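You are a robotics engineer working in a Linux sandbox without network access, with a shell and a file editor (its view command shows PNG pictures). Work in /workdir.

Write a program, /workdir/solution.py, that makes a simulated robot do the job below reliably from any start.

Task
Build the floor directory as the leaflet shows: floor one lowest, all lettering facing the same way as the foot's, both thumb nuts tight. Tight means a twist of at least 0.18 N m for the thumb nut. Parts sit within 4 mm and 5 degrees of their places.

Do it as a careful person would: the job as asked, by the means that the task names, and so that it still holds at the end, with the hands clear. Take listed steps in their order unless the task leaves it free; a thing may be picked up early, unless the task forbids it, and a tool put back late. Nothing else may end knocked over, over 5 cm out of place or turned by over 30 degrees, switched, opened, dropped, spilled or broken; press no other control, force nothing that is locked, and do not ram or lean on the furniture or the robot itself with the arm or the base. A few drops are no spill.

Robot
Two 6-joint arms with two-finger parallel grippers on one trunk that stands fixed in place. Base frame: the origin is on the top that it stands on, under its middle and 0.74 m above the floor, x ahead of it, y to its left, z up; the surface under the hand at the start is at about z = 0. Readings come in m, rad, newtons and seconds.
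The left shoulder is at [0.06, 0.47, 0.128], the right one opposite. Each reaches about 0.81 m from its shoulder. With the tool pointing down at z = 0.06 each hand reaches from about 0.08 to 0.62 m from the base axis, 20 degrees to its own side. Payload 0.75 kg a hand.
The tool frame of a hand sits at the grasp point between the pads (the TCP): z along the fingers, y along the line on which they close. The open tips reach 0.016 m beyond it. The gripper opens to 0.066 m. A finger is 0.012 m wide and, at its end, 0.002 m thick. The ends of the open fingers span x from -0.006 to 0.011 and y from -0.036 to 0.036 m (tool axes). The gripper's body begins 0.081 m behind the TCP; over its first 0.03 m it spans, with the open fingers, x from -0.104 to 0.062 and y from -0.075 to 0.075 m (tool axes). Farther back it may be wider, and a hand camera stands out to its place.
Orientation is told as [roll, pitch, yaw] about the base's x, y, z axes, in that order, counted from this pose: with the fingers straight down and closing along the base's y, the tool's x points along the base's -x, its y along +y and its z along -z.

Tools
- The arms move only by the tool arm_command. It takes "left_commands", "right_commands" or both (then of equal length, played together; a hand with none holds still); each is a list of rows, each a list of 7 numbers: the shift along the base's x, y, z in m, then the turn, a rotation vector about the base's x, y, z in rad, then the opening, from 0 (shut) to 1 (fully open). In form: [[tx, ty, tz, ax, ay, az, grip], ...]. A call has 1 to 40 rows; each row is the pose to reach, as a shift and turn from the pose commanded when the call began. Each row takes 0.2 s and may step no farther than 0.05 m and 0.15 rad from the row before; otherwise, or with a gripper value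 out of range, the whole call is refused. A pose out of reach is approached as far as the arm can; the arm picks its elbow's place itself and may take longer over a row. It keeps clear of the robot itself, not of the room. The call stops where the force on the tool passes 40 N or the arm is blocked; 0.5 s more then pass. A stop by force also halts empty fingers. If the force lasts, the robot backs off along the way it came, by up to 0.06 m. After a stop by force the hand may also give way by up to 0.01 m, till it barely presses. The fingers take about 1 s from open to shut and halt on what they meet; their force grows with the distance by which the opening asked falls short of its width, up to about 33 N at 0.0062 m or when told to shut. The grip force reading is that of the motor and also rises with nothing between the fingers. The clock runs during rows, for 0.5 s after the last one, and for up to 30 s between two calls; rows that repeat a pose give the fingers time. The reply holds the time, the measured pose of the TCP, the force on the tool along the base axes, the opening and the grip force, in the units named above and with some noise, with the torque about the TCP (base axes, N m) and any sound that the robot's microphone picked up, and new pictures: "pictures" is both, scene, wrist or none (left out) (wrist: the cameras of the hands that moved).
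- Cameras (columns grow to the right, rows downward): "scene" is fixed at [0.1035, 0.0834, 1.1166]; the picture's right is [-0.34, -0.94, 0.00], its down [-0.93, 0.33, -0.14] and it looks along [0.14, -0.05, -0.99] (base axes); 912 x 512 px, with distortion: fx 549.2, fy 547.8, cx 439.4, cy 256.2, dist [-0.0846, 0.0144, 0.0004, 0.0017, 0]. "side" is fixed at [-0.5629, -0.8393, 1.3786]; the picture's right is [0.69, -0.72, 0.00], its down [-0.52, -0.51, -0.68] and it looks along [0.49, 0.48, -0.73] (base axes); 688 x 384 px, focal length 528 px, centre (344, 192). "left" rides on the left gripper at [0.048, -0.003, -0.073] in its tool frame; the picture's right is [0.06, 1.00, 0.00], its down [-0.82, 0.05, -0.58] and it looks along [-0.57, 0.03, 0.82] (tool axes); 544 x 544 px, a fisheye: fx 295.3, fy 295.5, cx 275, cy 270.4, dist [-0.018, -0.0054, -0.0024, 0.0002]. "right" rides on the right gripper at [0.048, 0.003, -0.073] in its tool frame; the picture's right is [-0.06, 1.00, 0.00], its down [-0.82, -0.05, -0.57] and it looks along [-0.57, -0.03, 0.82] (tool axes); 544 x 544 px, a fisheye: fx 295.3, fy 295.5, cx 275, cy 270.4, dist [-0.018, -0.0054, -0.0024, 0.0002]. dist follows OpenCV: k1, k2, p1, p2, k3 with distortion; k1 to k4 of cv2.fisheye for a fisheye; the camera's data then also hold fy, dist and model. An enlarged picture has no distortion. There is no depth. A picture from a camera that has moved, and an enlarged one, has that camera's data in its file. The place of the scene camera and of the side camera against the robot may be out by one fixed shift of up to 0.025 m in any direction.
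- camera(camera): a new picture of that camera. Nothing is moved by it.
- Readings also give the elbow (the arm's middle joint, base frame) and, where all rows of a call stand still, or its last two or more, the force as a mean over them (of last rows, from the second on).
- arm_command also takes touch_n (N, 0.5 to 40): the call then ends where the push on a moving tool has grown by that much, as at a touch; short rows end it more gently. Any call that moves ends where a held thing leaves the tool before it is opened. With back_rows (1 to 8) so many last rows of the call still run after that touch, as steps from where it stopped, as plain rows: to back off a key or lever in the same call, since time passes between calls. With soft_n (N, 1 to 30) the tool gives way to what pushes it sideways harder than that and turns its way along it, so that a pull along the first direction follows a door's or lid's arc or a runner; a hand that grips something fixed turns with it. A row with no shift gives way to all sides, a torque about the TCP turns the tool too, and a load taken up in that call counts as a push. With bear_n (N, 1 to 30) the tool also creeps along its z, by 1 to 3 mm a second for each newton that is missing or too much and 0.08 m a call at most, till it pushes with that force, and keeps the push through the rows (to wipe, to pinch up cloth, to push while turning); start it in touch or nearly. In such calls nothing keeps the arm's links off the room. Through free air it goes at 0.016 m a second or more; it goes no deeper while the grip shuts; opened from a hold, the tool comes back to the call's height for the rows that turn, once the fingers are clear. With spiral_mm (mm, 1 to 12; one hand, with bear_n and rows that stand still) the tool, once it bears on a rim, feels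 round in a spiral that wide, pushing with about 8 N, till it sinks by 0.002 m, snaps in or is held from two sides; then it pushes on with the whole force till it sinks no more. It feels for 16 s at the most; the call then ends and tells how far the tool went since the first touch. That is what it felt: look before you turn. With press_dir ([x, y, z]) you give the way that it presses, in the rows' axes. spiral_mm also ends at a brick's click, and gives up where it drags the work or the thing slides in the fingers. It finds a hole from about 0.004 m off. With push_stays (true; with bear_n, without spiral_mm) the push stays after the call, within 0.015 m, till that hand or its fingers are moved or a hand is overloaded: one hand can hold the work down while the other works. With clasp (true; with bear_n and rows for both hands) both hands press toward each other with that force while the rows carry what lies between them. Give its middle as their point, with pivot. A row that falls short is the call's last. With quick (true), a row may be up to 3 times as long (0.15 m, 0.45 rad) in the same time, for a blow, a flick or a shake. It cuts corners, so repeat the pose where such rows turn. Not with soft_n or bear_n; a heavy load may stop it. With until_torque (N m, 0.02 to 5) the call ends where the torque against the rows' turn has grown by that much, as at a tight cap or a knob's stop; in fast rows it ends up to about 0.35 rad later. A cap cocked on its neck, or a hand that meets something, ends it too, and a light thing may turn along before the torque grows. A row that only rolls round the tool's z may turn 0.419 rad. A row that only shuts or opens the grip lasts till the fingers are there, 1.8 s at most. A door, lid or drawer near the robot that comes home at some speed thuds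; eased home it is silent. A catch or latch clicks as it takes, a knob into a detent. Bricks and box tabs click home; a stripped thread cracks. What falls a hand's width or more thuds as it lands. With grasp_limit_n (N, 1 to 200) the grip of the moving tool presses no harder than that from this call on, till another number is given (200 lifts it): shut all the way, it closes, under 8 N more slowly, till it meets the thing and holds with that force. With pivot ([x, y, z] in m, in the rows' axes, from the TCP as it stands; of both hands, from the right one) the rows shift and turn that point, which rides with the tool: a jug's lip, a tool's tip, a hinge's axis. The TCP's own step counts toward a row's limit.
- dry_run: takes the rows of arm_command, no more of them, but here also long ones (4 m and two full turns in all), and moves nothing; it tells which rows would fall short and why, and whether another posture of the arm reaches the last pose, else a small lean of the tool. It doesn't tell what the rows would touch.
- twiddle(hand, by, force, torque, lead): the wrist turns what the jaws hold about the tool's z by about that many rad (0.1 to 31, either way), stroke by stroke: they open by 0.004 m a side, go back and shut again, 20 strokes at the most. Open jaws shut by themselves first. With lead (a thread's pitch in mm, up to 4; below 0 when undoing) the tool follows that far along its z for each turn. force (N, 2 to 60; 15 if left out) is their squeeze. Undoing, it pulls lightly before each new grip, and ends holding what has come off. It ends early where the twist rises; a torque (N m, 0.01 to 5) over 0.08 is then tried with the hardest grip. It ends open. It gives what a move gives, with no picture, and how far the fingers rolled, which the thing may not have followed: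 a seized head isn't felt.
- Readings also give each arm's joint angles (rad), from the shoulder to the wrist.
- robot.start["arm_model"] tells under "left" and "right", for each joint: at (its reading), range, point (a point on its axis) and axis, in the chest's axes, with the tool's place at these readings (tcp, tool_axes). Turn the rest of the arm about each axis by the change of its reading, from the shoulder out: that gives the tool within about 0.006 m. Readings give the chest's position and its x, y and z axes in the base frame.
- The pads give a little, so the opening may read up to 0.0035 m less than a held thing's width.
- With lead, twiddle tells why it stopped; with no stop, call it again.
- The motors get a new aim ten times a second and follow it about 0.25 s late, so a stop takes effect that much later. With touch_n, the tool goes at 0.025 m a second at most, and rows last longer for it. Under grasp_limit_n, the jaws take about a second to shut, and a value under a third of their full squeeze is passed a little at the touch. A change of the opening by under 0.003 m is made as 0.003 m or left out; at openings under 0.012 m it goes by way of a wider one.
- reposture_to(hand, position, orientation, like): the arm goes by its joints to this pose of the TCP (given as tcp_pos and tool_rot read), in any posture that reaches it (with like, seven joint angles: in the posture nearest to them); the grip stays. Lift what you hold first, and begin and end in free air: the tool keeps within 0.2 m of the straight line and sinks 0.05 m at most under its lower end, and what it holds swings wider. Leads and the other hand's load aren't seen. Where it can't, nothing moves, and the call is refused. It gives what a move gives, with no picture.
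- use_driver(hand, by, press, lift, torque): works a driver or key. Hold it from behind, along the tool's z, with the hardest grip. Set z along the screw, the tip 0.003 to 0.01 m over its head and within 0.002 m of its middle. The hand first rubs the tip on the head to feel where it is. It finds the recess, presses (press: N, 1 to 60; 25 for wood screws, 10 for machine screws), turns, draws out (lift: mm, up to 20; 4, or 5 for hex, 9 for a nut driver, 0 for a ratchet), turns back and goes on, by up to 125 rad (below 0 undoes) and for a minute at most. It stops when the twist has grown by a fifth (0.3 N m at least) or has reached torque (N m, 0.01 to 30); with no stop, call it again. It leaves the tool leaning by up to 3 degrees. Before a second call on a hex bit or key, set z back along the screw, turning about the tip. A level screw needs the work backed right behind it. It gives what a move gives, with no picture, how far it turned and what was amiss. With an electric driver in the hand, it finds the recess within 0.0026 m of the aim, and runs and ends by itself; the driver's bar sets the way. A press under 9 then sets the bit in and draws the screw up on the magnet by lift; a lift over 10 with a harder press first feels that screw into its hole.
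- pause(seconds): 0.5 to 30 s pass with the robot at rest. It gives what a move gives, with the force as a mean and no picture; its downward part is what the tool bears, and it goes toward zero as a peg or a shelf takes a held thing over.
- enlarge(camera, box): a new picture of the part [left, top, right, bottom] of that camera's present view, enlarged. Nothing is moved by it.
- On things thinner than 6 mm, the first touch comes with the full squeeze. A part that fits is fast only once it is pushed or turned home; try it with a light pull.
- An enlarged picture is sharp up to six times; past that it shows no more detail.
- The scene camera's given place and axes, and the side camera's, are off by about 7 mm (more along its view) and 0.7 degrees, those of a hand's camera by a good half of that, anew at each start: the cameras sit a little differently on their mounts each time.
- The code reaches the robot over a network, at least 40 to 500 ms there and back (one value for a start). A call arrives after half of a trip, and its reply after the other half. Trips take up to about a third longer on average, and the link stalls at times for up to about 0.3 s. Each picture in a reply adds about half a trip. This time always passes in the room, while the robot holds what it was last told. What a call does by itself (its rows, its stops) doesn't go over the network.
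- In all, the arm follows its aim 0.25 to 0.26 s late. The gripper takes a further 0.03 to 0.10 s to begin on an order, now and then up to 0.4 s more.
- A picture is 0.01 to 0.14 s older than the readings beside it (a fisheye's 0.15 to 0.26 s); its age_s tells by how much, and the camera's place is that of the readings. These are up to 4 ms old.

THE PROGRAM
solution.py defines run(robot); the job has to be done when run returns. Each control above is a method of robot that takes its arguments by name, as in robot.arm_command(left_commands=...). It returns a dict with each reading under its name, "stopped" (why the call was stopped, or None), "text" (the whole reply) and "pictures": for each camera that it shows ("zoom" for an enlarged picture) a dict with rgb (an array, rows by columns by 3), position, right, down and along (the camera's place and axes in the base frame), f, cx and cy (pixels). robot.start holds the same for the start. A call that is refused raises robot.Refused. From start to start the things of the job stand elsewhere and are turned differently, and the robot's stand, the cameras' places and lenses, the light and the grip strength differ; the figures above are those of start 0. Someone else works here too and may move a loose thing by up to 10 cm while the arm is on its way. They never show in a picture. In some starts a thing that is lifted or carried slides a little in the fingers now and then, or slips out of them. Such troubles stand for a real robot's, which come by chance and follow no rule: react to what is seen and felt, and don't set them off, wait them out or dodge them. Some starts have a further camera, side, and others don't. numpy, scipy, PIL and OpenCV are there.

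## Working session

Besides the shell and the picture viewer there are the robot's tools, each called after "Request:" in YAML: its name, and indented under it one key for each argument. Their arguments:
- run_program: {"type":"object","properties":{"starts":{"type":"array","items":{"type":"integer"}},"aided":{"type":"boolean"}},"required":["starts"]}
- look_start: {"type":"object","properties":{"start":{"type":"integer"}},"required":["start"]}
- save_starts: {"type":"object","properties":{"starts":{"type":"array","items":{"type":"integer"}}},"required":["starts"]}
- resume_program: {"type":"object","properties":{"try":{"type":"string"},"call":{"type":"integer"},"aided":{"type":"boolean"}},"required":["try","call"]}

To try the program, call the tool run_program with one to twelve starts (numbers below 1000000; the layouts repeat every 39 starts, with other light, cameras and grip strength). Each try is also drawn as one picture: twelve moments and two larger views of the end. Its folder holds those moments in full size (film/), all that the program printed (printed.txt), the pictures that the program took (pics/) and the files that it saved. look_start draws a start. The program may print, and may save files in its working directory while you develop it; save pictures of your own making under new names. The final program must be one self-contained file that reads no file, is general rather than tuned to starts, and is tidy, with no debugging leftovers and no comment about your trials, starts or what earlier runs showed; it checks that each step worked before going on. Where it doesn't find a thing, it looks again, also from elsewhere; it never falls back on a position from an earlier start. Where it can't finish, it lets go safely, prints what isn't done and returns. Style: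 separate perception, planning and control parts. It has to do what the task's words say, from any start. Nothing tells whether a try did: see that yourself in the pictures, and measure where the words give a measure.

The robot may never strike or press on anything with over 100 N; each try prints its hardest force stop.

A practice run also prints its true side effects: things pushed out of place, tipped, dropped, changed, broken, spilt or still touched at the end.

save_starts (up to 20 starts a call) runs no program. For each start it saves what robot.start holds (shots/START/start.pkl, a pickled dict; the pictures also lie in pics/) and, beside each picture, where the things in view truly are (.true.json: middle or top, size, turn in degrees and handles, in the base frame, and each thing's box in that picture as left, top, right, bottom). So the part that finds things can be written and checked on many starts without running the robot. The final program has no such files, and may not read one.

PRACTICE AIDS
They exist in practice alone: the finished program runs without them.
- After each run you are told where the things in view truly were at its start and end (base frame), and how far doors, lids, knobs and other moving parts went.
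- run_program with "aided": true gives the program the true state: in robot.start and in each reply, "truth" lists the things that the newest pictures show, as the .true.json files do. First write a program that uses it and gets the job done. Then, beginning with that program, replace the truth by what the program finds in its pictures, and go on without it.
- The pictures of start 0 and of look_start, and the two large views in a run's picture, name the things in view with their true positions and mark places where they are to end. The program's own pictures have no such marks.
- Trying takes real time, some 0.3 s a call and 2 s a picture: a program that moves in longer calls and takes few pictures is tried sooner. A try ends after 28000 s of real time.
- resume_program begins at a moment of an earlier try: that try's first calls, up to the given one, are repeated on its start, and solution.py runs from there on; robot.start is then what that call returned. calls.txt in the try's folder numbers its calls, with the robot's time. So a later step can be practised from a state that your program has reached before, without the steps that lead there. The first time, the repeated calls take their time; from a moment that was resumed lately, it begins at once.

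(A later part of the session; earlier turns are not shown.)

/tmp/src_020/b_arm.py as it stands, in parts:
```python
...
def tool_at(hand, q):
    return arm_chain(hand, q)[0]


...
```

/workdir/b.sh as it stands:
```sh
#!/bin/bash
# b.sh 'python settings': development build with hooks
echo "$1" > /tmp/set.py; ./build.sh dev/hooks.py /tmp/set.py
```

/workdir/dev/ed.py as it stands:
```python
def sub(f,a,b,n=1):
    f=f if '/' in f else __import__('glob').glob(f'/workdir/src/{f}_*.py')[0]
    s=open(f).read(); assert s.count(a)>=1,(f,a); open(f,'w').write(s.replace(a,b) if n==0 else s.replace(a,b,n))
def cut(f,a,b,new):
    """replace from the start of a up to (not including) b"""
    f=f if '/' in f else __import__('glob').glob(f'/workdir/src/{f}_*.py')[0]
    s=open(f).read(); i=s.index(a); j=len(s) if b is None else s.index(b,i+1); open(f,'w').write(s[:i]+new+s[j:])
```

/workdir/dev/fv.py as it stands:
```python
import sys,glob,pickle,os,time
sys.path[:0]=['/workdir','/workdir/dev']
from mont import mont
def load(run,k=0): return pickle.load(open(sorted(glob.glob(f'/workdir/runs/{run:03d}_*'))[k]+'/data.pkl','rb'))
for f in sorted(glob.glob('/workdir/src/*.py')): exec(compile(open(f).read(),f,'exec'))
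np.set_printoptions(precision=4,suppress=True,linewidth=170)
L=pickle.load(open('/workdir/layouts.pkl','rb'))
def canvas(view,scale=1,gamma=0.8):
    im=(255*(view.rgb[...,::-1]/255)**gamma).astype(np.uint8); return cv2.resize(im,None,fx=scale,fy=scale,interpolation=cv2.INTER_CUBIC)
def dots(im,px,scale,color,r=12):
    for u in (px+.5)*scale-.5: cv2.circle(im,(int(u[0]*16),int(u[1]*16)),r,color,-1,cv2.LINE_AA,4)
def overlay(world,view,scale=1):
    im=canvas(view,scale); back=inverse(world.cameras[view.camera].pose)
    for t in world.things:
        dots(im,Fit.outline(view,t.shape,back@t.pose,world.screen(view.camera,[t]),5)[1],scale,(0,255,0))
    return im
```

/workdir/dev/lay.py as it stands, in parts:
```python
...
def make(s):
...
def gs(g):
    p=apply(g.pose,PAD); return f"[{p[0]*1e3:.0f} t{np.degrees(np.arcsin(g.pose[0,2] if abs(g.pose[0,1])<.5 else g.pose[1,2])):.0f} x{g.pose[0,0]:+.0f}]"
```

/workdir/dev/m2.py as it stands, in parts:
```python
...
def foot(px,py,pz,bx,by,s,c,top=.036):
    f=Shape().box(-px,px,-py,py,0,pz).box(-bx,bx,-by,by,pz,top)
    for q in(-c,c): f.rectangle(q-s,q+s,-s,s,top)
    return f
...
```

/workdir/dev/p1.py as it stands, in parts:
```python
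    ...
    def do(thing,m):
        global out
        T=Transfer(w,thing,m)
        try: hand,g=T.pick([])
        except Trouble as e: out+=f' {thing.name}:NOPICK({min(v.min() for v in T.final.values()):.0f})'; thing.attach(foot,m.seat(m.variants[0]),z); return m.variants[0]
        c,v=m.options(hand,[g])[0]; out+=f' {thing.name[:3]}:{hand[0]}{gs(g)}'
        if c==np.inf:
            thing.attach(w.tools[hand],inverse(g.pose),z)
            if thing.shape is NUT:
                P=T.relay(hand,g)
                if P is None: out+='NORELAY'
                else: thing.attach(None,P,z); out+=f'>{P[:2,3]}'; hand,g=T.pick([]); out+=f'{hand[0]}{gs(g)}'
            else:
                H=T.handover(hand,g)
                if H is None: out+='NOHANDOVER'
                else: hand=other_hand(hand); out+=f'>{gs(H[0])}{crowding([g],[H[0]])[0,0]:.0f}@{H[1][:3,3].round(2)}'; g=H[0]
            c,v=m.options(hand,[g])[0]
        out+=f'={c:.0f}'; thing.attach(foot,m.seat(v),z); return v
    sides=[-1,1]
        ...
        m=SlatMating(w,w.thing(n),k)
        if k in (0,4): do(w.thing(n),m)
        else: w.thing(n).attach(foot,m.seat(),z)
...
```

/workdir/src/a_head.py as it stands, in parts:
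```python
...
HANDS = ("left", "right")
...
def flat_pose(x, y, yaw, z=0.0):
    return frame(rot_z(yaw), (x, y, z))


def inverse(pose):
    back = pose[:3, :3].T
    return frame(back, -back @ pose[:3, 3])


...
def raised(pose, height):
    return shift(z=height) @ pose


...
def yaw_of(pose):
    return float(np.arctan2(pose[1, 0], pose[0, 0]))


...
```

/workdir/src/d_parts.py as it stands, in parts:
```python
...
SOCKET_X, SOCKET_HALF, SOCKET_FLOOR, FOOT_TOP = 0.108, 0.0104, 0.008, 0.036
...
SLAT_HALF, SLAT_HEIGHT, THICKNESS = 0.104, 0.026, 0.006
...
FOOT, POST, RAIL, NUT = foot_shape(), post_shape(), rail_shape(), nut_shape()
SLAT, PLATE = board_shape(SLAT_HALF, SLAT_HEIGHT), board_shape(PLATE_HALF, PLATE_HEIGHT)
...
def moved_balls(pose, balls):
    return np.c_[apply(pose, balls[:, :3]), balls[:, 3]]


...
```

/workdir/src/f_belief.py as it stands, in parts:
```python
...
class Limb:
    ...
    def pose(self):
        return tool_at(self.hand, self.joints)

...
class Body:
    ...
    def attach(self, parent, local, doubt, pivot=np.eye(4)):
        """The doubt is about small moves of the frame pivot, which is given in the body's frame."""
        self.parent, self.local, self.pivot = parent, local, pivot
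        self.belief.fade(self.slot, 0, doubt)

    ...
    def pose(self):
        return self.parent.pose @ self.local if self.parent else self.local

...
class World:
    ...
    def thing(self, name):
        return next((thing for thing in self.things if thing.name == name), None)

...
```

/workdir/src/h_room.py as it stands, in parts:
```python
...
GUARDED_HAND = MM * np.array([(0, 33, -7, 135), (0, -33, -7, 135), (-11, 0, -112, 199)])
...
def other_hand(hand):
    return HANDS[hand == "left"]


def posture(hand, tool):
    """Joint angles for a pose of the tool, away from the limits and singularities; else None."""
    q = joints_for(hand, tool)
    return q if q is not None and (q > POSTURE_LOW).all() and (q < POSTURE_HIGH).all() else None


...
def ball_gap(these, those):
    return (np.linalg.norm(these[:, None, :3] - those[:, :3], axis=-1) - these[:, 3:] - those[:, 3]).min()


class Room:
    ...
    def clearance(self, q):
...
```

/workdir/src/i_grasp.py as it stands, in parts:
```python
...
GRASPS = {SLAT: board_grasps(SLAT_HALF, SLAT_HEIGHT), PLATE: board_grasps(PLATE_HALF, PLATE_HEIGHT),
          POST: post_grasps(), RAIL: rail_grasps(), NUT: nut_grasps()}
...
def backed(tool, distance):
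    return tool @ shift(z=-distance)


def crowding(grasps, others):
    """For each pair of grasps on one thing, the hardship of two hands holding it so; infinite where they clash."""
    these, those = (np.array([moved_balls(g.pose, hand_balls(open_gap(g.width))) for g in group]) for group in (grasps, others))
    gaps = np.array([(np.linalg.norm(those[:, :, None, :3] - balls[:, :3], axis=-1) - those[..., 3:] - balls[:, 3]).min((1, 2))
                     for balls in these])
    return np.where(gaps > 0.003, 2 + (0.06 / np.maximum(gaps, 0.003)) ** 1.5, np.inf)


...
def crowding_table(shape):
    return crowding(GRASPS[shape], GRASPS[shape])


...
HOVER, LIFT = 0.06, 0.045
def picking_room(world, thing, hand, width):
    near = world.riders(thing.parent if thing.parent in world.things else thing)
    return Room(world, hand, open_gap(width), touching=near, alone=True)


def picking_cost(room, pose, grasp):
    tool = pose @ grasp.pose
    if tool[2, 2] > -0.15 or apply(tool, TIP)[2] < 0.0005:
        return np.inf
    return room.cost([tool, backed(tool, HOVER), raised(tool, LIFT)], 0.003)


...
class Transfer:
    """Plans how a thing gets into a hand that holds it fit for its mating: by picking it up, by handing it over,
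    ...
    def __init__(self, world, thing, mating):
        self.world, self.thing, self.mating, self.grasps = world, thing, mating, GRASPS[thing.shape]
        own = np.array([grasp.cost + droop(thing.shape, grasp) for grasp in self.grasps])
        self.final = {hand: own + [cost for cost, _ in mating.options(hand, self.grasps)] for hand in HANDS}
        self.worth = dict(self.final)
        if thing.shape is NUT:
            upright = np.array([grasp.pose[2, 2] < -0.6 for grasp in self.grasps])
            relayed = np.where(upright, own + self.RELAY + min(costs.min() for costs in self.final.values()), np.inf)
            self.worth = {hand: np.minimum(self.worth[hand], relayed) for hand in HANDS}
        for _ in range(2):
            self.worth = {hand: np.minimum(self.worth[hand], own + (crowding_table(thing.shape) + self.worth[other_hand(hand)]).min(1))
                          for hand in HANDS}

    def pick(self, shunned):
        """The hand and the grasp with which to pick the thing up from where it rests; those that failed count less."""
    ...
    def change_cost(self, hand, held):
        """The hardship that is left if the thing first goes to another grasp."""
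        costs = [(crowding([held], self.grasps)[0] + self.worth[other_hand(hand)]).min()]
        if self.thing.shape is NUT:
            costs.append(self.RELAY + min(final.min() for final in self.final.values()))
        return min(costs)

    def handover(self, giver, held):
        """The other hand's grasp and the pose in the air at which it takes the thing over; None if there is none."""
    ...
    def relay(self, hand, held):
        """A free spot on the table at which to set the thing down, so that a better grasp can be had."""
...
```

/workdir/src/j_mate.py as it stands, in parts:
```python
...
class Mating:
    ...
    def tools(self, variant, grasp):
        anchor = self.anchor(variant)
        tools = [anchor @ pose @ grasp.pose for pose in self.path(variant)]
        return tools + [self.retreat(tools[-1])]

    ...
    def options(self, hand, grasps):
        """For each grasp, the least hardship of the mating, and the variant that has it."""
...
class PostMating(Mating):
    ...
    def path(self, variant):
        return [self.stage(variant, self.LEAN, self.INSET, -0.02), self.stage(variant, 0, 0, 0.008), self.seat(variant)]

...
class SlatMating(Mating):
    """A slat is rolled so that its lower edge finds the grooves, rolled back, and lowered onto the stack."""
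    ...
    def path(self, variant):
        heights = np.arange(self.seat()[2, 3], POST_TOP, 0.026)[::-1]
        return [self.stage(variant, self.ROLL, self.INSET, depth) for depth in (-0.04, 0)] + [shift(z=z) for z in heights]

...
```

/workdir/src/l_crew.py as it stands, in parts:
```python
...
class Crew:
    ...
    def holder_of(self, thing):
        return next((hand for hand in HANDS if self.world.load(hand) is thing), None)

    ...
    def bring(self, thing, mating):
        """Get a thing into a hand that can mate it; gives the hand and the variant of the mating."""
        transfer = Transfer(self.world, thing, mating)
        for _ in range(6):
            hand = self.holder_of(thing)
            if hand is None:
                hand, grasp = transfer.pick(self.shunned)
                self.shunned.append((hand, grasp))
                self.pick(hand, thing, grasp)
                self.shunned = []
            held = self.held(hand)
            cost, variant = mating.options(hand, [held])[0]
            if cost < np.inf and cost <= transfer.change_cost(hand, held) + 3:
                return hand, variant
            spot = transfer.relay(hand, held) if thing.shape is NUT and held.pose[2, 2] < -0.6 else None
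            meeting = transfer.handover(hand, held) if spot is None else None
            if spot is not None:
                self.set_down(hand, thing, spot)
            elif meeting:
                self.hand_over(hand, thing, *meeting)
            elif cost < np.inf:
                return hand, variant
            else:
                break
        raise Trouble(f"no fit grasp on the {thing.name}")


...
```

```bash
cd /workdir; cat /tmp/p0.txt /tmp/p1.txt | sort -n | grep "NOPICK\|=inf" | sed 's/ rai:.*//; s/fir:.*red:/red:/; s/  */ /g' | cut -c1-220; cat > dev/p2.py <<'E'
from lay import *
z=np.zeros(6)
for s in map(int,sys.argv[1:]):
    w,eyes=make(s); t=w.thing('red'); print(s,'rack',w.thing('rack').pose[:2,3],np.degrees(yaw_of(w.thing('rack').pose)).round(),'red',t.pose[:2,3])
    for hand in HANDS:
        room=picking_room(w,t,hand,THICKNESS); out=[]
        for g in GRASPS[SLAT]:
            tool=t.pose@g.pose
            if tool[2,2]>-.15 or g.width>.01: continue
            Q=[posture(hand,x) for x in (tool,backed(tool,HOVER),raised(tool,LIFT))]
            if any(q is None for q in Q): continue
            G=[ball_gap(moved_balls(tool_at(hand,q),GUARDED_HAND),room.root) for q in Q]; C=[room.clearance(q) for q in Q]
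            out.append((min(C),min(G),gs(g)))
        for c,g,n in sorted(out)[::-1][:6]: print('  ',hand,n,f'clear {c*1e3:.0f} guard {g*1e3:.0f}')
E
python3 dev/p2.py 15 34 35 22
```

```text
6 foot[ 0.33 -0.07] red:r[52 t-30 x+1]>[-86 t20 x+1]2@[0.26 0.07 0.29]=inf blu:l[52 t42 x-1]=8
15 foot[ 0.33 -0.07] red:NOPICK(2) blu:l[86 t-42 x-1]>[-17 t-12 x+1]4@[ 0.2 -0.03 0.11]=1
21 foot[0.33 0.03] red:l[-9 t12 x-1]=2 blu:l[52 t-12 x-1]>[-86 t0 x+1]2@[ 0.28 -0.08 0.33]=inf
22 foot[ 0.33 -0.07] red:l[-86 t30 x+1]>[52 t-12 x-1]3@[ 0.2 -0.02 0.11]=inf blu:l[86 t-30 x-1]>[-52 t-20 x+1]4@[ 0.2 -0.1 0.11]=3
30 foot[ 0.33 -0.12] red:l[-86 t30 x+1]>[52 t-12 x-1]3@[ 0.2 -0.02 0.11]=inf blu:r[0 t-20 x+1]=2
33 foot[ 0.28 -0.12] red:l[86 t-30 x-1]>[-52 t12 x+1]3@[ 0.36 -0.02 0.11]=inf blu:l[86 t-30 x-1]>[-17 t0 x+1]4@[ 0.36 -0.03 0.11]=2
34 foot[ 0.33 -0.02] red:NOPICK(3) blu:l[0 t20 x-1]=4
35 foot[ 0.33 -0.12] red:NOPICK(2) blu:r[-17 t-30 x+1]=2
38 foot[ 0.33 -0.07] red:l[-86 t42 x+1]>[9 t-12 x+1]5@[0.2 0.04 0.11]=2 blu:r[52 t-42 x+1]>[-86 t0 x+1]2@[ 0.18 -0.09 0.3 ]=inf
15 rack [0.1917 0.2578] -71.0 red [0.2059 0.2627]
   left [86 t-12 x-1] clear 64 guard 187
   left [86 t0 x-1] clear 60 guard 164
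   left [86 t0 x+1] clear 59 guard 137
   left [0 t0 x-1] clear 59 guard 86
   left [-9 t0 x-1] clear 59 guard 78
   left [17 t0 x-1] clear 59 guard 101
   right [86 t-42 x+1] clear 39 guard 397
   right [52 t-42 x+1] clear 33 guard 423
   right [86 t-30 x-1] clear 24 guard 404
   right [52 t-42 x-1] clear 9 guard 403
   right [86 t-42 x-1] clear -3 guard 376
34 rack [0.2782 0.3081] -61.0 red [0.2913 0.3154]
   left [86 t-20 x+1] clear 64 guard 192
   left [86 t-12 x-1] clear 64 guard 201
   left [86 t-12 x+1] clear 62 guard 177
   left [86 t0 x-1] clear 60 guard 180
   left [86 t0 x+1] clear 59 guard 154
   left [-9 t0 x+1] clear 59 guard 73
35 rack [0.2281 0.2083] -66.0 red [0.2418 0.2144]
   left [86 t-12 x-1] clear 61 guard 246
   left [86 t0 x-1] clear 60 guard 223
   left [-86 t0 x-1] clear 59 guard 64
   left [-17 t0 x-1] clear 59 guard 126
   left [0 t0 x-1] clear 59 guard 142
   left [-9 t0 x+1] clear 59 guard 107
   right [86 t-30 x+1] clear 47 guard 405
   right [52 t-42 x+1] clear 33 guard 401
   right [86 t-42 x+1] clear 28 guard 379
   right [17 t-42 x-1] clear 22 guard 406
   right [86 t-30 x-1] clear 19 guard 385
   right [52 t-42 x-1] clear -6 guard 383
22 rack [0.2911 0.2636] -72.0 red [0.3054 0.2682]
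   left [86 t-12 x+1] clear 62 guard 212
   left [86 t-20 x+1] clear 62 guard 227
   left [86 t-12 x-1] clear 61 guard 236
   left [86 t0 x-1] clear 60 guard 215
   left [86 t0 x+1] clear 59 guard 189
   left [-86 t0 x-1] clear 59 guard 76
```

```bash
cd /workdir && cat > dev/p3.py <<'E'
from lay import *
z=np.zeros(6)
for s in map(int,sys.argv[1:]):
    w,eyes=make(s); foot=w.thing('foot')
    for n,side in (('first post',-1),('second post',1)): w.thing(n).attach(foot,flat_pose(side*SOCKET_X,0,np.pi*(side>0),SOCKET_FLOOR),z)
    t=w.thing('red'); T=Transfer(w,t,SlatMating(w,t,0)); G=T.grasps; print(s,foot.pose[:2,3])
    for hand in HANDS:
        F=[n for n in np.argsort(T.final[hand]) if T.final[hand][n]<np.inf]
        print(' final',hand,' '.join(f'{gs(G[n])}{T.final[hand][n]:.0f}' for n in F[:12]))
        o=other_hand(hand); room=picking_room(w,t,o,THICKNESS)
        C=(crowding_table(SLAT)+T.final[hand]).min(1)
        print('   givers',o,' '.join(f'{gs(G[n])}{C[n]:.0f}/{picking_cost(room,t.pose,G[n]):.0f}' for n in np.argsort(C)[:14] if C[n]<np.inf))
E
python3 dev/p3.py 15 34 35 22 33
```

```text
15 [ 0.33 -0.07]
 final left 
   givers right 
 final right [9 t-12 x+1]2 [0 t-12 x+1]2 [-17 t-20 x+1]4 [-52 t-12 x-1]7 [52 t12 x+1]7
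   givers left [-86 t30 x-1]4/inf [-86 t30 x+1]4/inf [-86 t0 x+1]4/inf [-86 t0 x-1]4/inf [-86 t20 x+1]4/inf [-86 t20 x+1]4/inf [-86 t20 x-1]4/inf [-86 t20 x-1]4/inf [-86 t0 x+1]5/inf [-86 t0 x+1]5/inf [-86 t0 x-1]5/inf [-86 t0 x-1]5/inf [86 t-30 x+1]5/inf [86 t0 x+1]5/inf
34 [ 0.33 -0.02]
 final left 
   givers right 
 final right [9 t-12 x+1]3 [0 t-12 x+1]3
   givers left [-86 t30 x-1]5/inf [-86 t30 x+1]5/inf [-86 t0 x+1]5/inf [-86 t0 x-1]5/inf [-86 t20 x+1]6/inf [-86 t20 x+1]6/inf [-86 t20 x-1]6/inf [-86 t20 x-1]6/inf [-86 t0 x+1]6/inf [-86 t0 x+1]6/inf [-86 t0 x-1]6/inf [-86 t0 x-1]6/inf [86 t-30 x+1]6/inf [86 t0 x+1]6/inf
35 [ 0.33 -0.12]
 final left 
   givers right 
 final right [9 t-12 x+1]2 [-17 t-20 x+1]2 [0 t-12 x+1]2 [-9 t12 x-1]3 [0 t12 x-1]3 [-9 t-20 x+1]6 [52 t12 x+1]7 [-52 t-12 x-1]7
   givers left [-86 t30 x-1]4/inf [-86 t30 x+1]4/inf [-86 t0 x+1]4/inf [-86 t0 x-1]4/inf [-86 t20 x+1]4/inf [-86 t20 x+1]4/inf [-86 t20 x-1]4/inf [-86 t20 x-1]4/inf [-86 t0 x+1]5/inf [-86 t0 x+1]5/inf [-86 t0 x-1]5/inf [-86 t0 x-1]5/inf [86 t-30 x+1]5/inf [86 t0 x+1]5/inf
22 [ 0.33 -0.07]
 final left 
   givers right 
 final right [9 t-12 x+1]2 [0 t-12 x+1]2 [-17 t-20 x+1]4 [-52 t-12 x-1]7 [52 t12 x+1]7
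   givers left [-86 t30 x-1]4/inf [-86 t30 x+1]4/inf [-86 t0 x+1]4/inf [-86 t0 x-1]4/inf [-86 t20 x+1]4/inf [-86 t20 x+1]4/inf [-86 t20 x-1]4/inf [-86 t20 x-1]4/inf [-86 t0 x+1]5/inf [-86 t0 x+1]5/inf [-86 t0 x-1]5/inf [-86 t0 x-1]5/inf [86 t-30 x+1]5/inf [86 t0 x+1]5/inf
33 [ 0.28 -0.12]
 final left 
   givers right 
 final right [9 t-12 x+1]2 [0 t-12 x+1]2 [-9 t12 x-1]2 [-17 t-20 x+1]3 [17 t20 x-1]3 [0 t12 x-1]3 [52 t12 x+1]7 [-52 t-12 x-1]7
   givers left [-86 t30 x-1]4/inf [-86 t30 x+1]4/inf [-86 t0 x+1]4/inf [-86 t0 x-1]4/inf [-86 t20 x+1]4/inf [-86 t20 x+1]4/inf [-86 t20 x-1]4/inf [-86 t20 x-1]4/inf [-86 t0 x+1]5/inf [-86 t0 x+1]5/inf [-86 t0 x-1]5/inf [-86 t0 x-1]5/inf [86 t-30 x+1]5/inf [86 t0 x+1]5/inf
```

```bash
cd /workdir && cat > /tmp/e.py <<'E'
import sys; sys.path.insert(0,'dev')
from ed import *
sub('i','''        for _ in range(2):
            self.worth =''','''        for _ in range(4):
            self.worth =''')
sub('l','''        for _ in range(6):
            hand = self.holder_of(thing)''','''        for _ in range(8):
            hand = self.holder_of(thing)''')
cut('dev/p1.py','        if c==np.inf:','        out+=f\'={c','''        for _ in range(6):
            if c<np.inf and c<=T.change_cost(hand,g)+3: break
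            thing.attach(w.tools[hand],inverse(g.pose),z)
            if thing.shape is NUT:
                P=T.relay(hand,g)
                if P is None: out+='NORELAY'; break
                else: thing.attach(None,P,z); out+=f'>{P[:2,3]}'; hand,g=T.pick([]); out+=f'{hand[0]}{gs(g)}'
            else:
                H=T.handover(hand,g)
                if H is None: out+='NOHANDOVER'; break
                else: hand=other_hand(hand); out+=f'>{gs(H[0])}{crowding([g],[H[0]])[0,0]:.0f}'; g=H[0]
            c,v=m.options(hand,[g])[0]
''')
sub('dev/p1.py','if k in (0,4):','if 1:')
E
python3 /tmp/e.py; ./b.sh '' && (python3 dev/p1.py $(seq 0 2 38) > /tmp/p0.txt 2>&1 & python3 dev/p1.py $(seq 1 2 37) > /tmp/p1.txt 2>&1; wait); cat /tmp/p0.txt /tmp/p1.txt | sort -n | sed 's/\[[^]]*\]//g; s/  */ /g; s/ [a-z]\{3\}:/ /g' | cut -c1-200
```

```text
0 foot r=1 r=1 l=2 l=1 l=1 l=1 l=1 l=1 l=1 l=0 r=2 r>l=0 l=0 15
1 foot r=0 r=1 l=10 l=1 l=1 l=1 l=1 l=1 l=1 r=0 r=0 r>l=0 l=0 14
2 foot r=0 r=0 l>5=2 r>2>4=1 l>4=1 l>4=2 l>4=1 l=5 l=1 r=0 r=0 l=7 l=0 11
3 foot r=0 r=0 l>5=2 l>4=1 l>4=1 l>4=1 l>3=2 l=5 l=1 r=0 r=0 r>l=7 l=0 8
4 foot r=0 r=1 l=2 l=1 l=1 l=1 l=1 l=1 l=1 r=1 r=2 l=0 l=0 11
5 foot r=0 r=1 l>5=2 l=1 l=1 l=1 l=1 l=1 l=1 r=0 r=6 r>l=0 l=0 14
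6 foot r=0 r=0 r>2>3=2 r>2>4=1 l>4=1 l>4=2 l=8 l=5 l=1 r=0 r=0 l>l=7 l=0 11
7 foot r=0 r=0 l>5=2 l>4=1 l>4=1 l>4=1 l>3=2 l=5 l=1 r=0 r=0 r>l=7 l=0 9
8 foot r=0 r=0 l>5=2 l>4=1 l>4=1 l>4=1 l>4=1 l=5 l=1 r=0 r=0 l=7 l=0 7
9 foot r=0 r=0 l>5=3 l>4=1 l=3 l=3 l=4 l=1 l=1 r=0 l=7 r=0 l=0 8
10 foot r=0 r=1 l>5=2 l=1 l=1 l=1 l=1 l=1 l=1 r=0 r=0 r>l=0 l=0 12
11 foot r=0 r=1 l=2 l=1 l=1 l=1 l=0 l=0 l=0 r=1 l=0 r=5 l=0 8
12 foot r=0 r=0 l=2 l=1 l=1 l=1 l=1 l=0 l=0 r=1 r=0 r>l=0 l=0 10
13 foot r=0 r=1 l=2 l=1 l=1 l=1 l=4 l=1 l=0 r=1 l>l=0 r=2 l=0 11
14 foot r=0 r=1 l=2 l=1 l=1 l=1 l=1 l=1 l=1 r=1 l>l=0 r=2 l=0 10
15 foot r=0 r=0 l>3>2>3=2 r>2>4=1 l>3>2>3=1 l>4=2 l>4=1 l>5=4 r=3 r=0 r=0 r>l=7 l=1 14
16 foot r=0 r=0 l>5=2 l>3>2>4=1 l>4=1 l>4=1 l>4=4 l=5 l=1 r=0 l>r=0 r>l=7 l=0 12
17 foot r=0 r=0 l>5=2 l>7=2 l>4=1 l>4=1 l>4=1 l=5 l=1 r=0 r=0 l>l=7 l=0 11
18 foot r=0 r=0 l>5=2 l>3>2>4=1 l>4=1 l>4=3 l=8 l=5 l=1 r=0 r=0 r>l=7 l=0 11
19 foot r=0 r=0 l>5=2 l>3>2>3=1 l>4=1 l>4=1 l>4=5 l=5 l=1 r=0 r=0 l=7 l=0 8
20 foot r=0 r=0 l>5=2 r>2>4=1 l>4=1 l>4=2 l>4=1 l=5 l=1 r=0 r=0 r>l=7 l=0 14
21 foot r=0 l=0 l=2 l=2 l=1 l=1 l>2>3=1 l=1 l=0 r=1 r=2 r>l=0 l=0 10
22 foot r=0 r=0 l>3>2>3=2 l>3>2>4=1 l>4=1 l>3>2>3=1 l>4=3 l=5 l=1 r=0 r=0 r>l=7 l=0 18
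23 foot r=0 r=1 l=2 l=1 l=1 l=1 l=4 l=1 l=0 r=1 r=2 l=0 l=0 9
24 foot r=0 r=1 l=10 l=1 l=1 l=1 l=1 l=1 l=1 r=0 r=0 l=0 l=0 12
25 foot r=0 r=0 l>5=2 l>4=1 l>4=1 l>4=1 l>3=2 l=5 l=1 r=0 r=0 r>l=7 l=0 9
26 foot r=0 r=1 l=10 l=1 l=1 l=1 l=1 l=1 l=1 r=0 r=0 r>l=0 l=0 11
27 foot r=0 r=0 l>5=2 l>4=1 l>4=1 l>4=1 l>3=2 l=5 l=1 r=0 r=0 l=14 l=0 10
28 foot r=0 r=0 l>5=2 r>2>4=1 l>4=1 l>4=2 l>4=3 l=5 l=1 r=0 r=0 r>l=7 l=0 10
29 foot r=0 r=1 l>5=2 l=1 l=1 l=1 l=1 l=1 l=1 r=0 r=2 r>l=0 l=0 12
30 foot r=0 r=0 l>3>2>3=2 r>2>3=1 l>4=1 r>2>3=1 r=2 l>3=1 l>3=1 r=0 r>r=0 r=15 l=1 14
31 foot r=0 r=0 l>5=2 l>4=1 l>4=1 l>4=1 l>4=1 l=5 l=1 r=0 l>r=0 r>l=7 l=0 10
32 foot r=0 r=1 l=2 l=1 l=1 l=1 l=1 l=1 l=1 r=1 r=2 r>l=0 l=0 9
33 foot r=0 r=0 l>3>2>3=2 r>2>4=1 l>4=1 r>2>3=1 l>4=2 l>3=1 l=2 r=0 l>r=0 r=7 l=1 14
34 foot r=0 r=0 l>3>2>3=3 l=7 l=3 l=3 l=4 l=1 l=1 r=0 l=1 r=0 l=0 9
35 foot r=0 r=0 l>3>2>3=2 r>2>4=1 l>6=4 r>2>3=1 r=2 l>4=1 r=4 r=0 r=0 r=15 l=1 9
36 foot r=0 r=0 l>5=2 r>2>4=1 l>4=1 l>4=2 l>4=1 l=5 l=1 r=0 l=7 r=0 l=0 9
37 foot r=0 r=0 l>5=2 l>4=1 l>4=1 l>4=1 l>4=4 l>3=1 l=2 r=0 r=0 r=7 l=1 8
38 foot r=0 r=0 l>5=2 l>3>2>4=1 l>4=1 l>4=1 r>2>3=1 l=5 l=1 r=0 r=0 r>l=7 l=0 9
```

Request:
run_program:
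  starts: [100,105,106,108,109,111,113,132]

```text
start 100: the program ran to its end; ended at 1456 s after 847 calls; force stops 0; side effects: none; picture: runs/028_start100/film.png
truly, at the start (base frame, m): grooved post middle [0.311, -0.322, 0.123], turned 151.0 degrees; grooved post middle [0.278, -0.383, 0.123], turned -119.0 degrees; top rail middle [0.532, -0.335, 0.01], turned 123.0 degrees; floor slat middle [0.305, 0.268, 0.019], turned -72.0 degrees; floor slat middle [0.22, 0.24, 0.019], turned -72.0 degrees; floor slat middle [0.362, 0.287, 0.019], turned -72.0 degrees; floor slat middle [0.248, 0.25, 0.019], turned -72.0 degrees; floor slat middle [0.191, 0.231, 0.019], turned -72.0 degrees; floor slat middle [0.334, 0.277, 0.019], turned -72.0 degrees; floor slat middle [0.277, 0.259, 0.019], turned -72.0 degrees; welcome plate middle [0.391, 0.296, 0.029], turned -72.0 degrees; thumb nut middle [0.253, -0.239, 0.009], turned 89.0 degrees; thumb nut middle [0.419, -0.067, 0.009], turned 10.0 degrees; sign foot middle [0.33, -0.07, 0.018], turned -90.0 degrees; slat holder middle [0.291, 0.264, 0.007], turned -72.0 degrees; leaflet middle [0.601, 0.029, 0.133], turned -85.0 degrees
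truly, at the end (base frame, m): grooved post middle [0.33, -0.178, 0.125], turned 89.0 degrees; grooved post middle [0.33, 0.039, 0.125], turned -90.0 degrees; top rail middle [0.329, -0.07, 0.23], turned -90.0 degrees; floor slat middle [0.33, -0.07, 0.049], turned -90.0 degrees; floor slat middle [0.33, -0.07, 0.075], turned -90.0 degrees; floor slat middle [0.33, -0.07, 0.101], turned -90.0 degrees; floor slat middle [0.33, -0.069, 0.127], turned -90.0 degrees; floor slat middle [0.329, -0.071, 0.153], turned -90.0 degrees; floor slat middle [0.329, -0.07, 0.179], turned -90.0 degrees; floor slat middle [0.329, -0.069, 0.205], turned -90.0 degrees; welcome plate middle [0.329, -0.07, 0.252], turned -89.0 degrees; thumb nut middle [0.329, 0.039, 0.239], turned 24.0 degrees; thumb nut middle [0.33, -0.179, 0.238], turned -79.0 degrees; post holder middle [0.294, -0.352, 0.015], turned -119.0 degrees; slat holder middle [0.289, 0.263, 0.007], turned -72.0 degrees
done ['last look'] 847 1456

start 105: the program ran to its end; ended at 1336 s after 813 calls; force stops 0; side effects: none; picture: runs/028_start105/film.png
truly, at the start (base frame, m): grooved post middle [0.274, -0.307, 0.123], turned 168.0 degrees; grooved post middle [0.26, -0.376, 0.123], turned -102.0 degrees; top rail middle [0.408, -0.373, 0.01], turned -100.0 degrees; floor slat middle [0.396, 0.232, 0.019], turned -99.0 degrees; floor slat middle [0.308, 0.246, 0.019], turned -99.0 degrees; floor slat middle [0.456, 0.222, 0.019], turned -99.0 degrees; floor slat middle [0.337, 0.241, 0.019], turned -99.0 degrees; floor slat middle [0.278, 0.251, 0.019], turned -99.0 degrees; floor slat middle [0.426, 0.227, 0.019], turned -99.0 degrees; floor slat middle [0.367, 0.236, 0.019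], turned -99.0 degrees; welcome plate middle [0.485, 0.218, 0.029], turned -99.0 degrees; thumb nut middle [0.177, -0.129, 0.009], turned -55.0 degrees; thumb nut middle [0.1, -0.159, 0.009], turned -171.0 degrees; sign foot middle [0.33, -0.07, 0.018], turned -90.0 degrees; slat holder middle [0.382, 0.234, 0.007], turned -99.0 degrees; post holder middle [0.267, -0.341, 0.015], turned -102.0 degrees
truly, at the end (base frame, m): grooved post middle [0.33, -0.178, 0.125], turned 89.0 degrees; grooved post middle [0.33, 0.038, 0.125], turned -91.0 degrees; top rail middle [0.329, -0.07, 0.23], turned 89.0 degrees; floor slat middle [0.33, -0.071, 0.049], turned -90.0 degrees; floor slat middle [0.33, -0.071, 0.075], turned -90.0 degrees; floor slat middle [0.33, -0.07, 0.101], turned -90.0 degrees; floor slat middle [0.329, -0.07, 0.127], turned -90.0 degrees; floor slat middle [0.329, -0.07, 0.153], turned -90.0 degrees; floor slat middle [0.329, -0.07, 0.179], turned -90.0 degrees; floor slat middle [0.329, -0.07, 0.205], turned -90.0 degrees; welcome plate middle [0.329, -0.071, 0.252], turned -91.0 degrees; thumb nut middle [0.329, 0.039, 0.239], turned -52.0 degrees; thumb nut middle [0.329, -0.178, 0.238], turned -37.0 degrees; post holder middle [0.267, -0.341, 0.015], turned -102.0 degrees
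retry red; retry second nut; done ['last look'] 813 1336

start 106: the program ran to its end; ended at 1322 s after 815 calls; force stops 0; side effects: none; picture: runs/028_start106/film.png
truly, at the start (base frame, m): grooved post middle [0.292, -0.325, 0.123], turned -144.0 degrees; grooved post middle [0.333, -0.381, 0.123], turned -54.0 degrees; top rail middle [0.46, -0.302, 0.01], turned 93.0 degrees; floor slat middle [0.276, 0.221, 0.019], turned -101.0 degrees; floor slat middle [0.188, 0.239, 0.019], turned -101.0 degrees; floor slat middle [0.335, 0.209, 0.019], turned -101.0 degrees; floor slat middle [0.218, 0.233, 0.019], turned -101.0 degrees; floor slat middle [0.159, 0.244, 0.019], turned -101.0 degrees; floor slat middle [0.306, 0.215, 0.019], turned -101.0 degrees; floor slat middle [0.247, 0.227, 0.019], turned -101.0 degrees; welcome plate middle [0.365, 0.203, 0.029], turned -101.0 degrees; thumb nut middle [0.073, -0.093, 0.009], turned -166.0 degrees; thumb nut middle [0.535, -0.355, 0.009], turned -93.0 degrees; sign foot middle [0.33, -0.07, 0.018], turned -90.0 degrees; slat holder middle [0.262, 0.224, 0.007], turned -101.0 degrees; post holder middle [0.312, -0.353, 0.015], turned -54.0 degrees
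truly, at the end (base frame, m): grooved post middle [0.33, -0.178, 0.125], turned 89.0 degrees; grooved post middle [0.33, 0.038, 0.125], turned -92.0 degrees; top rail middle [0.329, -0.071, 0.229], turned -90.0 degrees; floor slat middle [0.33, -0.07, 0.049], turned -90.0 degrees; floor slat middle [0.33, -0.07, 0.075], turned -90.0 degrees; floor slat middle [0.33, -0.07, 0.101], turned -90.0 degrees; floor slat middle [0.33, -0.07, 0.127], turned -90.0 degrees; floor slat middle [0.33, -0.07, 0.153], turned -90.0 degrees; floor slat middle [0.33, -0.07, 0.179], turned -90.0 degrees; floor slat middle [0.33, -0.07, 0.205], turned -90.0 degrees; welcome plate middle [0.329, -0.072, 0.252], turned -90.0 degrees; thumb nut middle [0.33, -0.178, 0.238], turned -102.0 degrees; thumb nut middle [0.33, 0.038, 0.238], turned 71.0 degrees; post holder middle [0.312, -0.353, 0.015], turned -54.0 degrees
recover the second nut is not where it should be 624; done ['last look'] 815 1322

start 108: the program ran to its end; ended at 1396 s after 857 calls; force stops 0; side effects: none; picture: runs/028_start108/film.png
truly, at the start (base frame, m): grooved post middle [0.145, -0.247, 0.123], turned 171.0 degrees; grooved post middle [0.134, -0.316, 0.123], turned -99.0 degrees; top rail middle [0.484, -0.409, 0.01], turned -90.0 degrees; floor slat middle [0.264, 0.195, 0.019], turned -70.0 degrees; floor slat middle [0.179, 0.164, 0.019], turned -70.0 degrees; floor slat middle [0.32, 0.215, 0.019], turned -70.0 degrees; floor slat middle [0.207, 0.174, 0.019], turned -70.0 degrees; floor slat middle [0.151, 0.154, 0.019], turned -70.0 degrees; floor slat middle [0.292, 0.205, 0.019], turned -70.0 degrees; floor slat middle [0.235, 0.184, 0.019], turned -70.0 degrees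; welcome plate middle [0.348, 0.226, 0.029], turned -70.0 degrees; thumb nut middle [0.427, -0.108, 0.009], turned -131.0 degrees; thumb nut middle [0.412, -0.381, 0.009], turned -150.0 degrees; sign foot middle [0.33, -0.12, 0.018], turned -90.0 degrees; slat holder middle [0.25, 0.19, 0.007], turned -70.0 degrees; post holder middle [0.139, -0.282, 0.015], turned -99.0 degrees
truly, at the end (base frame, m): grooved post middle [0.33, -0.228, 0.125], turned 89.0 degrees; grooved post middle [0.331, -0.012, 0.125], turned -90.0 degrees; top rail middle [0.331, -0.12, 0.23], turned -91.0 degrees; floor slat middle [0.33, -0.121, 0.049], turned -90.0 degrees; floor slat middle [0.33, -0.119, 0.075], turned -90.0 degrees; floor slat middle [0.33, -0.12, 0.101], turned -90.0 degrees; floor slat middle [0.33, -0.12, 0.127], turned -91.0 degrees; floor slat middle [0.33, -0.12, 0.153], turned -91.0 degrees; floor slat middle [0.331, -0.12, 0.179], turned -91.0 degrees; floor slat middle [0.331, -0.12, 0.205], turned -91.0 degrees; welcome plate middle [0.346, 0.224, 0.029], turned -70.0 degrees; thumb nut middle [0.329, -0.228, 0.238], turned -158.0 degrees; thumb nut middle [0.332, -0.012, 0.239], turned -176.0 degrees
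retry rail; recover the second nut is not where it should be 648; recover the second nut is nowhere to be seen 699; recover the second nut is not where it should be 728; recover the second nut is not where it should be 750; recover the second nut is not where it should be 807; FAILED Trouble('the second nut is nowhere to be seen')
done ['first nut'] 857 1396

start 109: the program ran to its end; ended at 1401 s after 802 calls; force stops 0; side effects: none; picture: runs/028_start109/film.png
truly, at the start (base frame, m): grooved post middle [0.275, -0.36, 0.123], turned -166.0 degrees; grooved post middle [0.292, -0.427, 0.123], turned -76.0 degrees; top rail middle [0.501, -0.324, 0.01], turned -61.0 degrees; floor slat middle [0.316, 0.237, 0.019], turned -103.0 degrees; floor slat middle [0.229, 0.258, 0.019], turned -103.0 degrees; floor slat middle [0.375, 0.224, 0.019], turned -103.0 degrees; floor slat middle [0.258, 0.251, 0.019], turned -103.0 degrees; floor slat middle [0.2, 0.265, 0.019], turned -103.0 degrees; floor slat middle [0.346, 0.231, 0.019], turned -103.0 degrees; floor slat middle [0.287, 0.244, 0.019], turned -103.0 degrees; welcome plate middle [0.404, 0.217, 0.029], turned -103.0 degrees; thumb nut middle [0.44, -0.057, 0.009], turned 157.0 degrees; thumb nut middle [0.347, -0.28, 0.009], turned -57.0 degrees; sign foot middle [0.33, -0.07, 0.018], turned -90.0 degrees; slat holder middle [0.302, 0.241, 0.007], turned -103.0 degrees; leaflet middle [0.592, 0.059, 0.133], turned -87.0 degrees
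truly, at the end (base frame, m): grooved post middle [0.33, -0.178, 0.125], turned 89.0 degrees; grooved post middle [0.33, 0.038, 0.125], turned -92.0 degrees; top rail middle [0.329, -0.07, 0.229], turned -90.0 degrees; floor slat middle [0.33, -0.071, 0.049], turned -90.0 degrees; floor slat middle [0.33, -0.069, 0.075], turned -90.0 degrees; floor slat middle [0.33, -0.071, 0.101], turned -90.0 degrees; floor slat middle [0.33, -0.07, 0.127], turned -90.0 degrees; floor slat middle [0.33, -0.07, 0.153], turned -90.0 degrees; floor slat middle [0.33, -0.07, 0.179], turned -90.0 degrees; floor slat middle [0.33, -0.07, 0.205], turned -90.0 degrees; welcome plate middle [0.329, -0.07, 0.252], turned -90.0 degrees; thumb nut middle [0.33, -0.178, 0.238], turned 96.0 degrees; thumb nut middle [0.33, 0.038, 0.238], turned 69.0 degrees; post holder middle [0.284, -0.393, 0.015], turned -76.0 degrees
done ['last look'] 802 1401

start 111: the program ran to its end; ended at 2246 s after 1031 calls; force stops 0; side effects: none; picture: runs/028_start111/film.png
truly, at the start (base frame, m): grooved post middle [0.232, -0.387, 0.123], turned -172.0 degrees; grooved post middle [0.243, -0.466, 0.123], turned -82.0 degrees; top rail middle [0.344, -0.413, 0.01], turned 102.0 degrees; floor slat middle [0.281, 0.234, 0.019], turned -76.0 degrees; floor slat middle [0.194, 0.212, 0.019], turned -76.0 degrees; floor slat middle [0.339, 0.249, 0.019], turned -76.0 degrees; floor slat middle [0.223, 0.219, 0.019], turned -76.0 degrees; floor slat middle [0.165, 0.204, 0.019], turned -76.0 degrees; floor slat middle [0.31, 0.241, 0.019], turned -76.0 degrees; floor slat middle [0.252, 0.226, 0.019], turned -76.0 degrees; welcome plate middle [0.368, 0.256, 0.029], turned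 -76.0 degrees; thumb nut middle [0.378, -0.001, 0.009], turned 110.0 degrees; thumb nut middle [0.423, -0.173, 0.009], turned 77.0 degrees; sign foot middle [0.28, -0.12, 0.018], turned -90.0 degrees; leaflet middle [0.568, -0.139, 0.133], turned -92.0 degrees; slat holder middle [0.266, 0.23, 0.007], turned -76.0 degrees
truly, at the end (base frame, m): grooved post middle [0.28, -0.228, 0.125], turned 90.0 degrees; grooved post middle [0.28, -0.012, 0.125], turned -91.0 degrees; top rail middle [0.279, -0.119, 0.229], turned -90.0 degrees; floor slat middle [0.28, -0.12, 0.049], turned -90.0 degrees; floor slat middle [0.28, -0.12, 0.075], turned -90.0 degrees; floor slat middle [0.28, -0.121, 0.101], turned -90.0 degrees; floor slat middle [0.221, 0.213, 0.019], turned -75.0 degrees; floor slat middle [0.28, -0.12, 0.127], turned -90.0 degrees; floor slat middle [0.28, -0.121, 0.153], turned -90.0 degrees; floor slat middle [0.28, -0.12, 0.179], turned -90.0 degrees; welcome plate middle [0.279, -0.12, 0.252], turned -90.0 degrees; thumb nut middle [0.28, -0.228, 0.238], turned 177.0 degrees; thumb nut middle [0.28, -0.012, 0.238], turned -36.0 degrees; post holder middle [0.237, -0.422, 0.015], turned -82.0 degrees
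recover a row fell short 300; recover stopped in row 1 (right hand): the held thing left the tool; 304; recover the green is nowhere to be seen 347; recover the green is nowhere to be seen 388; recover the green is nowhere to be seen 429; recover the blue is not where it should be 519; recover the purple is not where it should be 574; recover stopped in row 5 (right hand): the held thing left the tool; 635; FAILED KeyError(<<run_path>.Body object at 0x7fc89e5507d0>)
done ['plate'] 1031 2246

start 113: the program ran to its end; ended at 240 s after 95 calls; force stops 0; side effects: none; picture: runs/028_start113/film.png
truly, at the start (base frame, m): grooved post middle [0.313, -0.319, 0.123], turned 180.0 degrees; grooved post middle [0.312, -0.389, 0.123], turned -90.0 degrees; top rail middle [0.46, -0.392, 0.01], turned -118.0 degrees; floor slat middle [0.242, 0.214, 0.019], turned -66.0 degrees; floor slat middle [0.16, 0.178, 0.019], turned -66.0 degrees; floor slat middle [0.297, 0.239, 0.019], turned -66.0 degrees; floor slat middle [0.187, 0.19, 0.019], turned -66.0 degrees; floor slat middle [0.132, 0.165, 0.019], turned -66.0 degrees; floor slat middle [0.269, 0.227, 0.019], turned -66.0 degrees; floor slat middle [0.214, 0.202, 0.019], turned -66.0 degrees; welcome plate middle [0.324, 0.251, 0.029], turned -66.0 degrees; thumb nut middle [0.122, -0.249, 0.009], turned -117.0 degrees; thumb nut middle [0.223, -0.416, 0.009], turned 137.0 degrees; sign foot middle [0.33, -0.12, 0.018], turned -90.0 degrees; slat holder middle [0.228, 0.208, 0.007], turned -66.0 degrees; post holder middle [0.313, -0.354, 0.015], turned -90.0 degrees
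truly, at the end (base frame, m): grooved post middle [0.313, -0.318, 0.123], turned 180.0 degrees; grooved post middle [0.312, -0.389, 0.123], turned -90.0 degrees; top rail middle [0.46, -0.392, 0.01], turned -118.0 degrees; floor slat middle [0.242, 0.214, 0.019], turned -66.0 degrees; floor slat middle [0.16, 0.178, 0.019], turned -66.0 degrees; floor slat middle [0.297, 0.239, 0.019], turned -66.0 degrees; floor slat middle [0.187, 0.19, 0.019], turned -66.0 degrees; floor slat middle [0.132, 0.165, 0.019], turned -66.0 degrees; floor slat middle [0.269, 0.227, 0.019], turned -66.0 degrees; floor slat middle [0.214, 0.202, 0.019], turned -66.0 degrees; welcome plate middle [0.324, 0.251, 0.029], turned -66.0 degrees; thumb nut middle [0.122, -0.249, 0.009], turned -117.0 degrees; thumb nut middle [0.223, -0.416, 0.009], turned 137.0 degrees; post holder middle [0.313, -0.354, 0.015], turned -90.0 degrees
recover stopped in row 6 (right hand): the held thing left the tool; 40; recover no way to pick up the first post 63; recover no way to pick up the first post 69; recover no way to pick up the first post 75; recover no way to pick up the first post 81; FAILED Trouble('no way to pick up the first post')
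done ['inspection'] 95 240

start 132: the program ran to its end; ended at 1487 s after 879 calls; force stops 0; side effects: none; picture: runs/028_start132/film.png
truly, at the start (base frame, m): grooved post middle [0.32, -0.312, 0.123], turned 150.0 degrees; grooved post middle [0.285, -0.373, 0.123], turned -120.0 degrees; top rail middle [0.429, -0.44, 0.01], turned 81.0 degrees; floor slat middle [0.206, 0.263, 0.019], turned -71.0 degrees; floor slat middle [0.121, 0.235, 0.019], turned -71.0 degrees; floor slat middle [0.263, 0.283, 0.019], turned -71.0 degrees; floor slat middle [0.149, 0.244, 0.019], turned -71.0 degrees; floor slat middle [0.092, 0.225, 0.019], turned -71.0 degrees; floor slat middle [0.234, 0.273, 0.019], turned -71.0 degrees; floor slat middle [0.177, 0.254, 0.019], turned -71.0 degrees; welcome plate middle [0.291, 0.292, 0.029], turned -71.0 degrees; thumb nut middle [0.148, -0.16, 0.009], turned 81.0 degrees; thumb nut middle [0.139, -0.272, 0.009], turned -64.0 degrees; sign foot middle [0.33, -0.07, 0.018], turned -90.0 degrees; leaflet middle [0.513, -0.047, 0.133], turned -93.0 degrees; slat holder middle [0.192, 0.259, 0.007], turned -71.0 degrees
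truly, at the end (base frame, m): grooved post middle [0.33, -0.178, 0.125], turned 89.0 degrees; grooved post middle [0.33, 0.037, 0.125], turned -90.0 degrees; top rail middle [0.329, -0.071, 0.23], turned -90.0 degrees; floor slat middle [0.33, -0.071, 0.049], turned -90.0 degrees; floor slat middle [0.33, -0.07, 0.075], turned -90.0 degrees; floor slat middle [0.33, -0.07, 0.101], turned -90.0 degrees; floor slat middle [0.33, -0.07, 0.127], turned -90.0 degrees; floor slat middle [0.33, -0.07, 0.153], turned -90.0 degrees; floor slat middle [0.33, -0.071, 0.179], turned -90.0 degrees; floor slat middle [0.33, -0.07, 0.205], turned -90.0 degrees; welcome plate middle [0.33, -0.071, 0.252], turned -90.0 degrees; thumb nut middle [0.33, 0.037, 0.238], turned 97.0 degrees; thumb nut middle [0.33, -0.178, 0.238], turned 179.0 degrees; post holder middle [0.302, -0.343, 0.015], turned -120.0 degrees
done ['last look'] 879 1487
```

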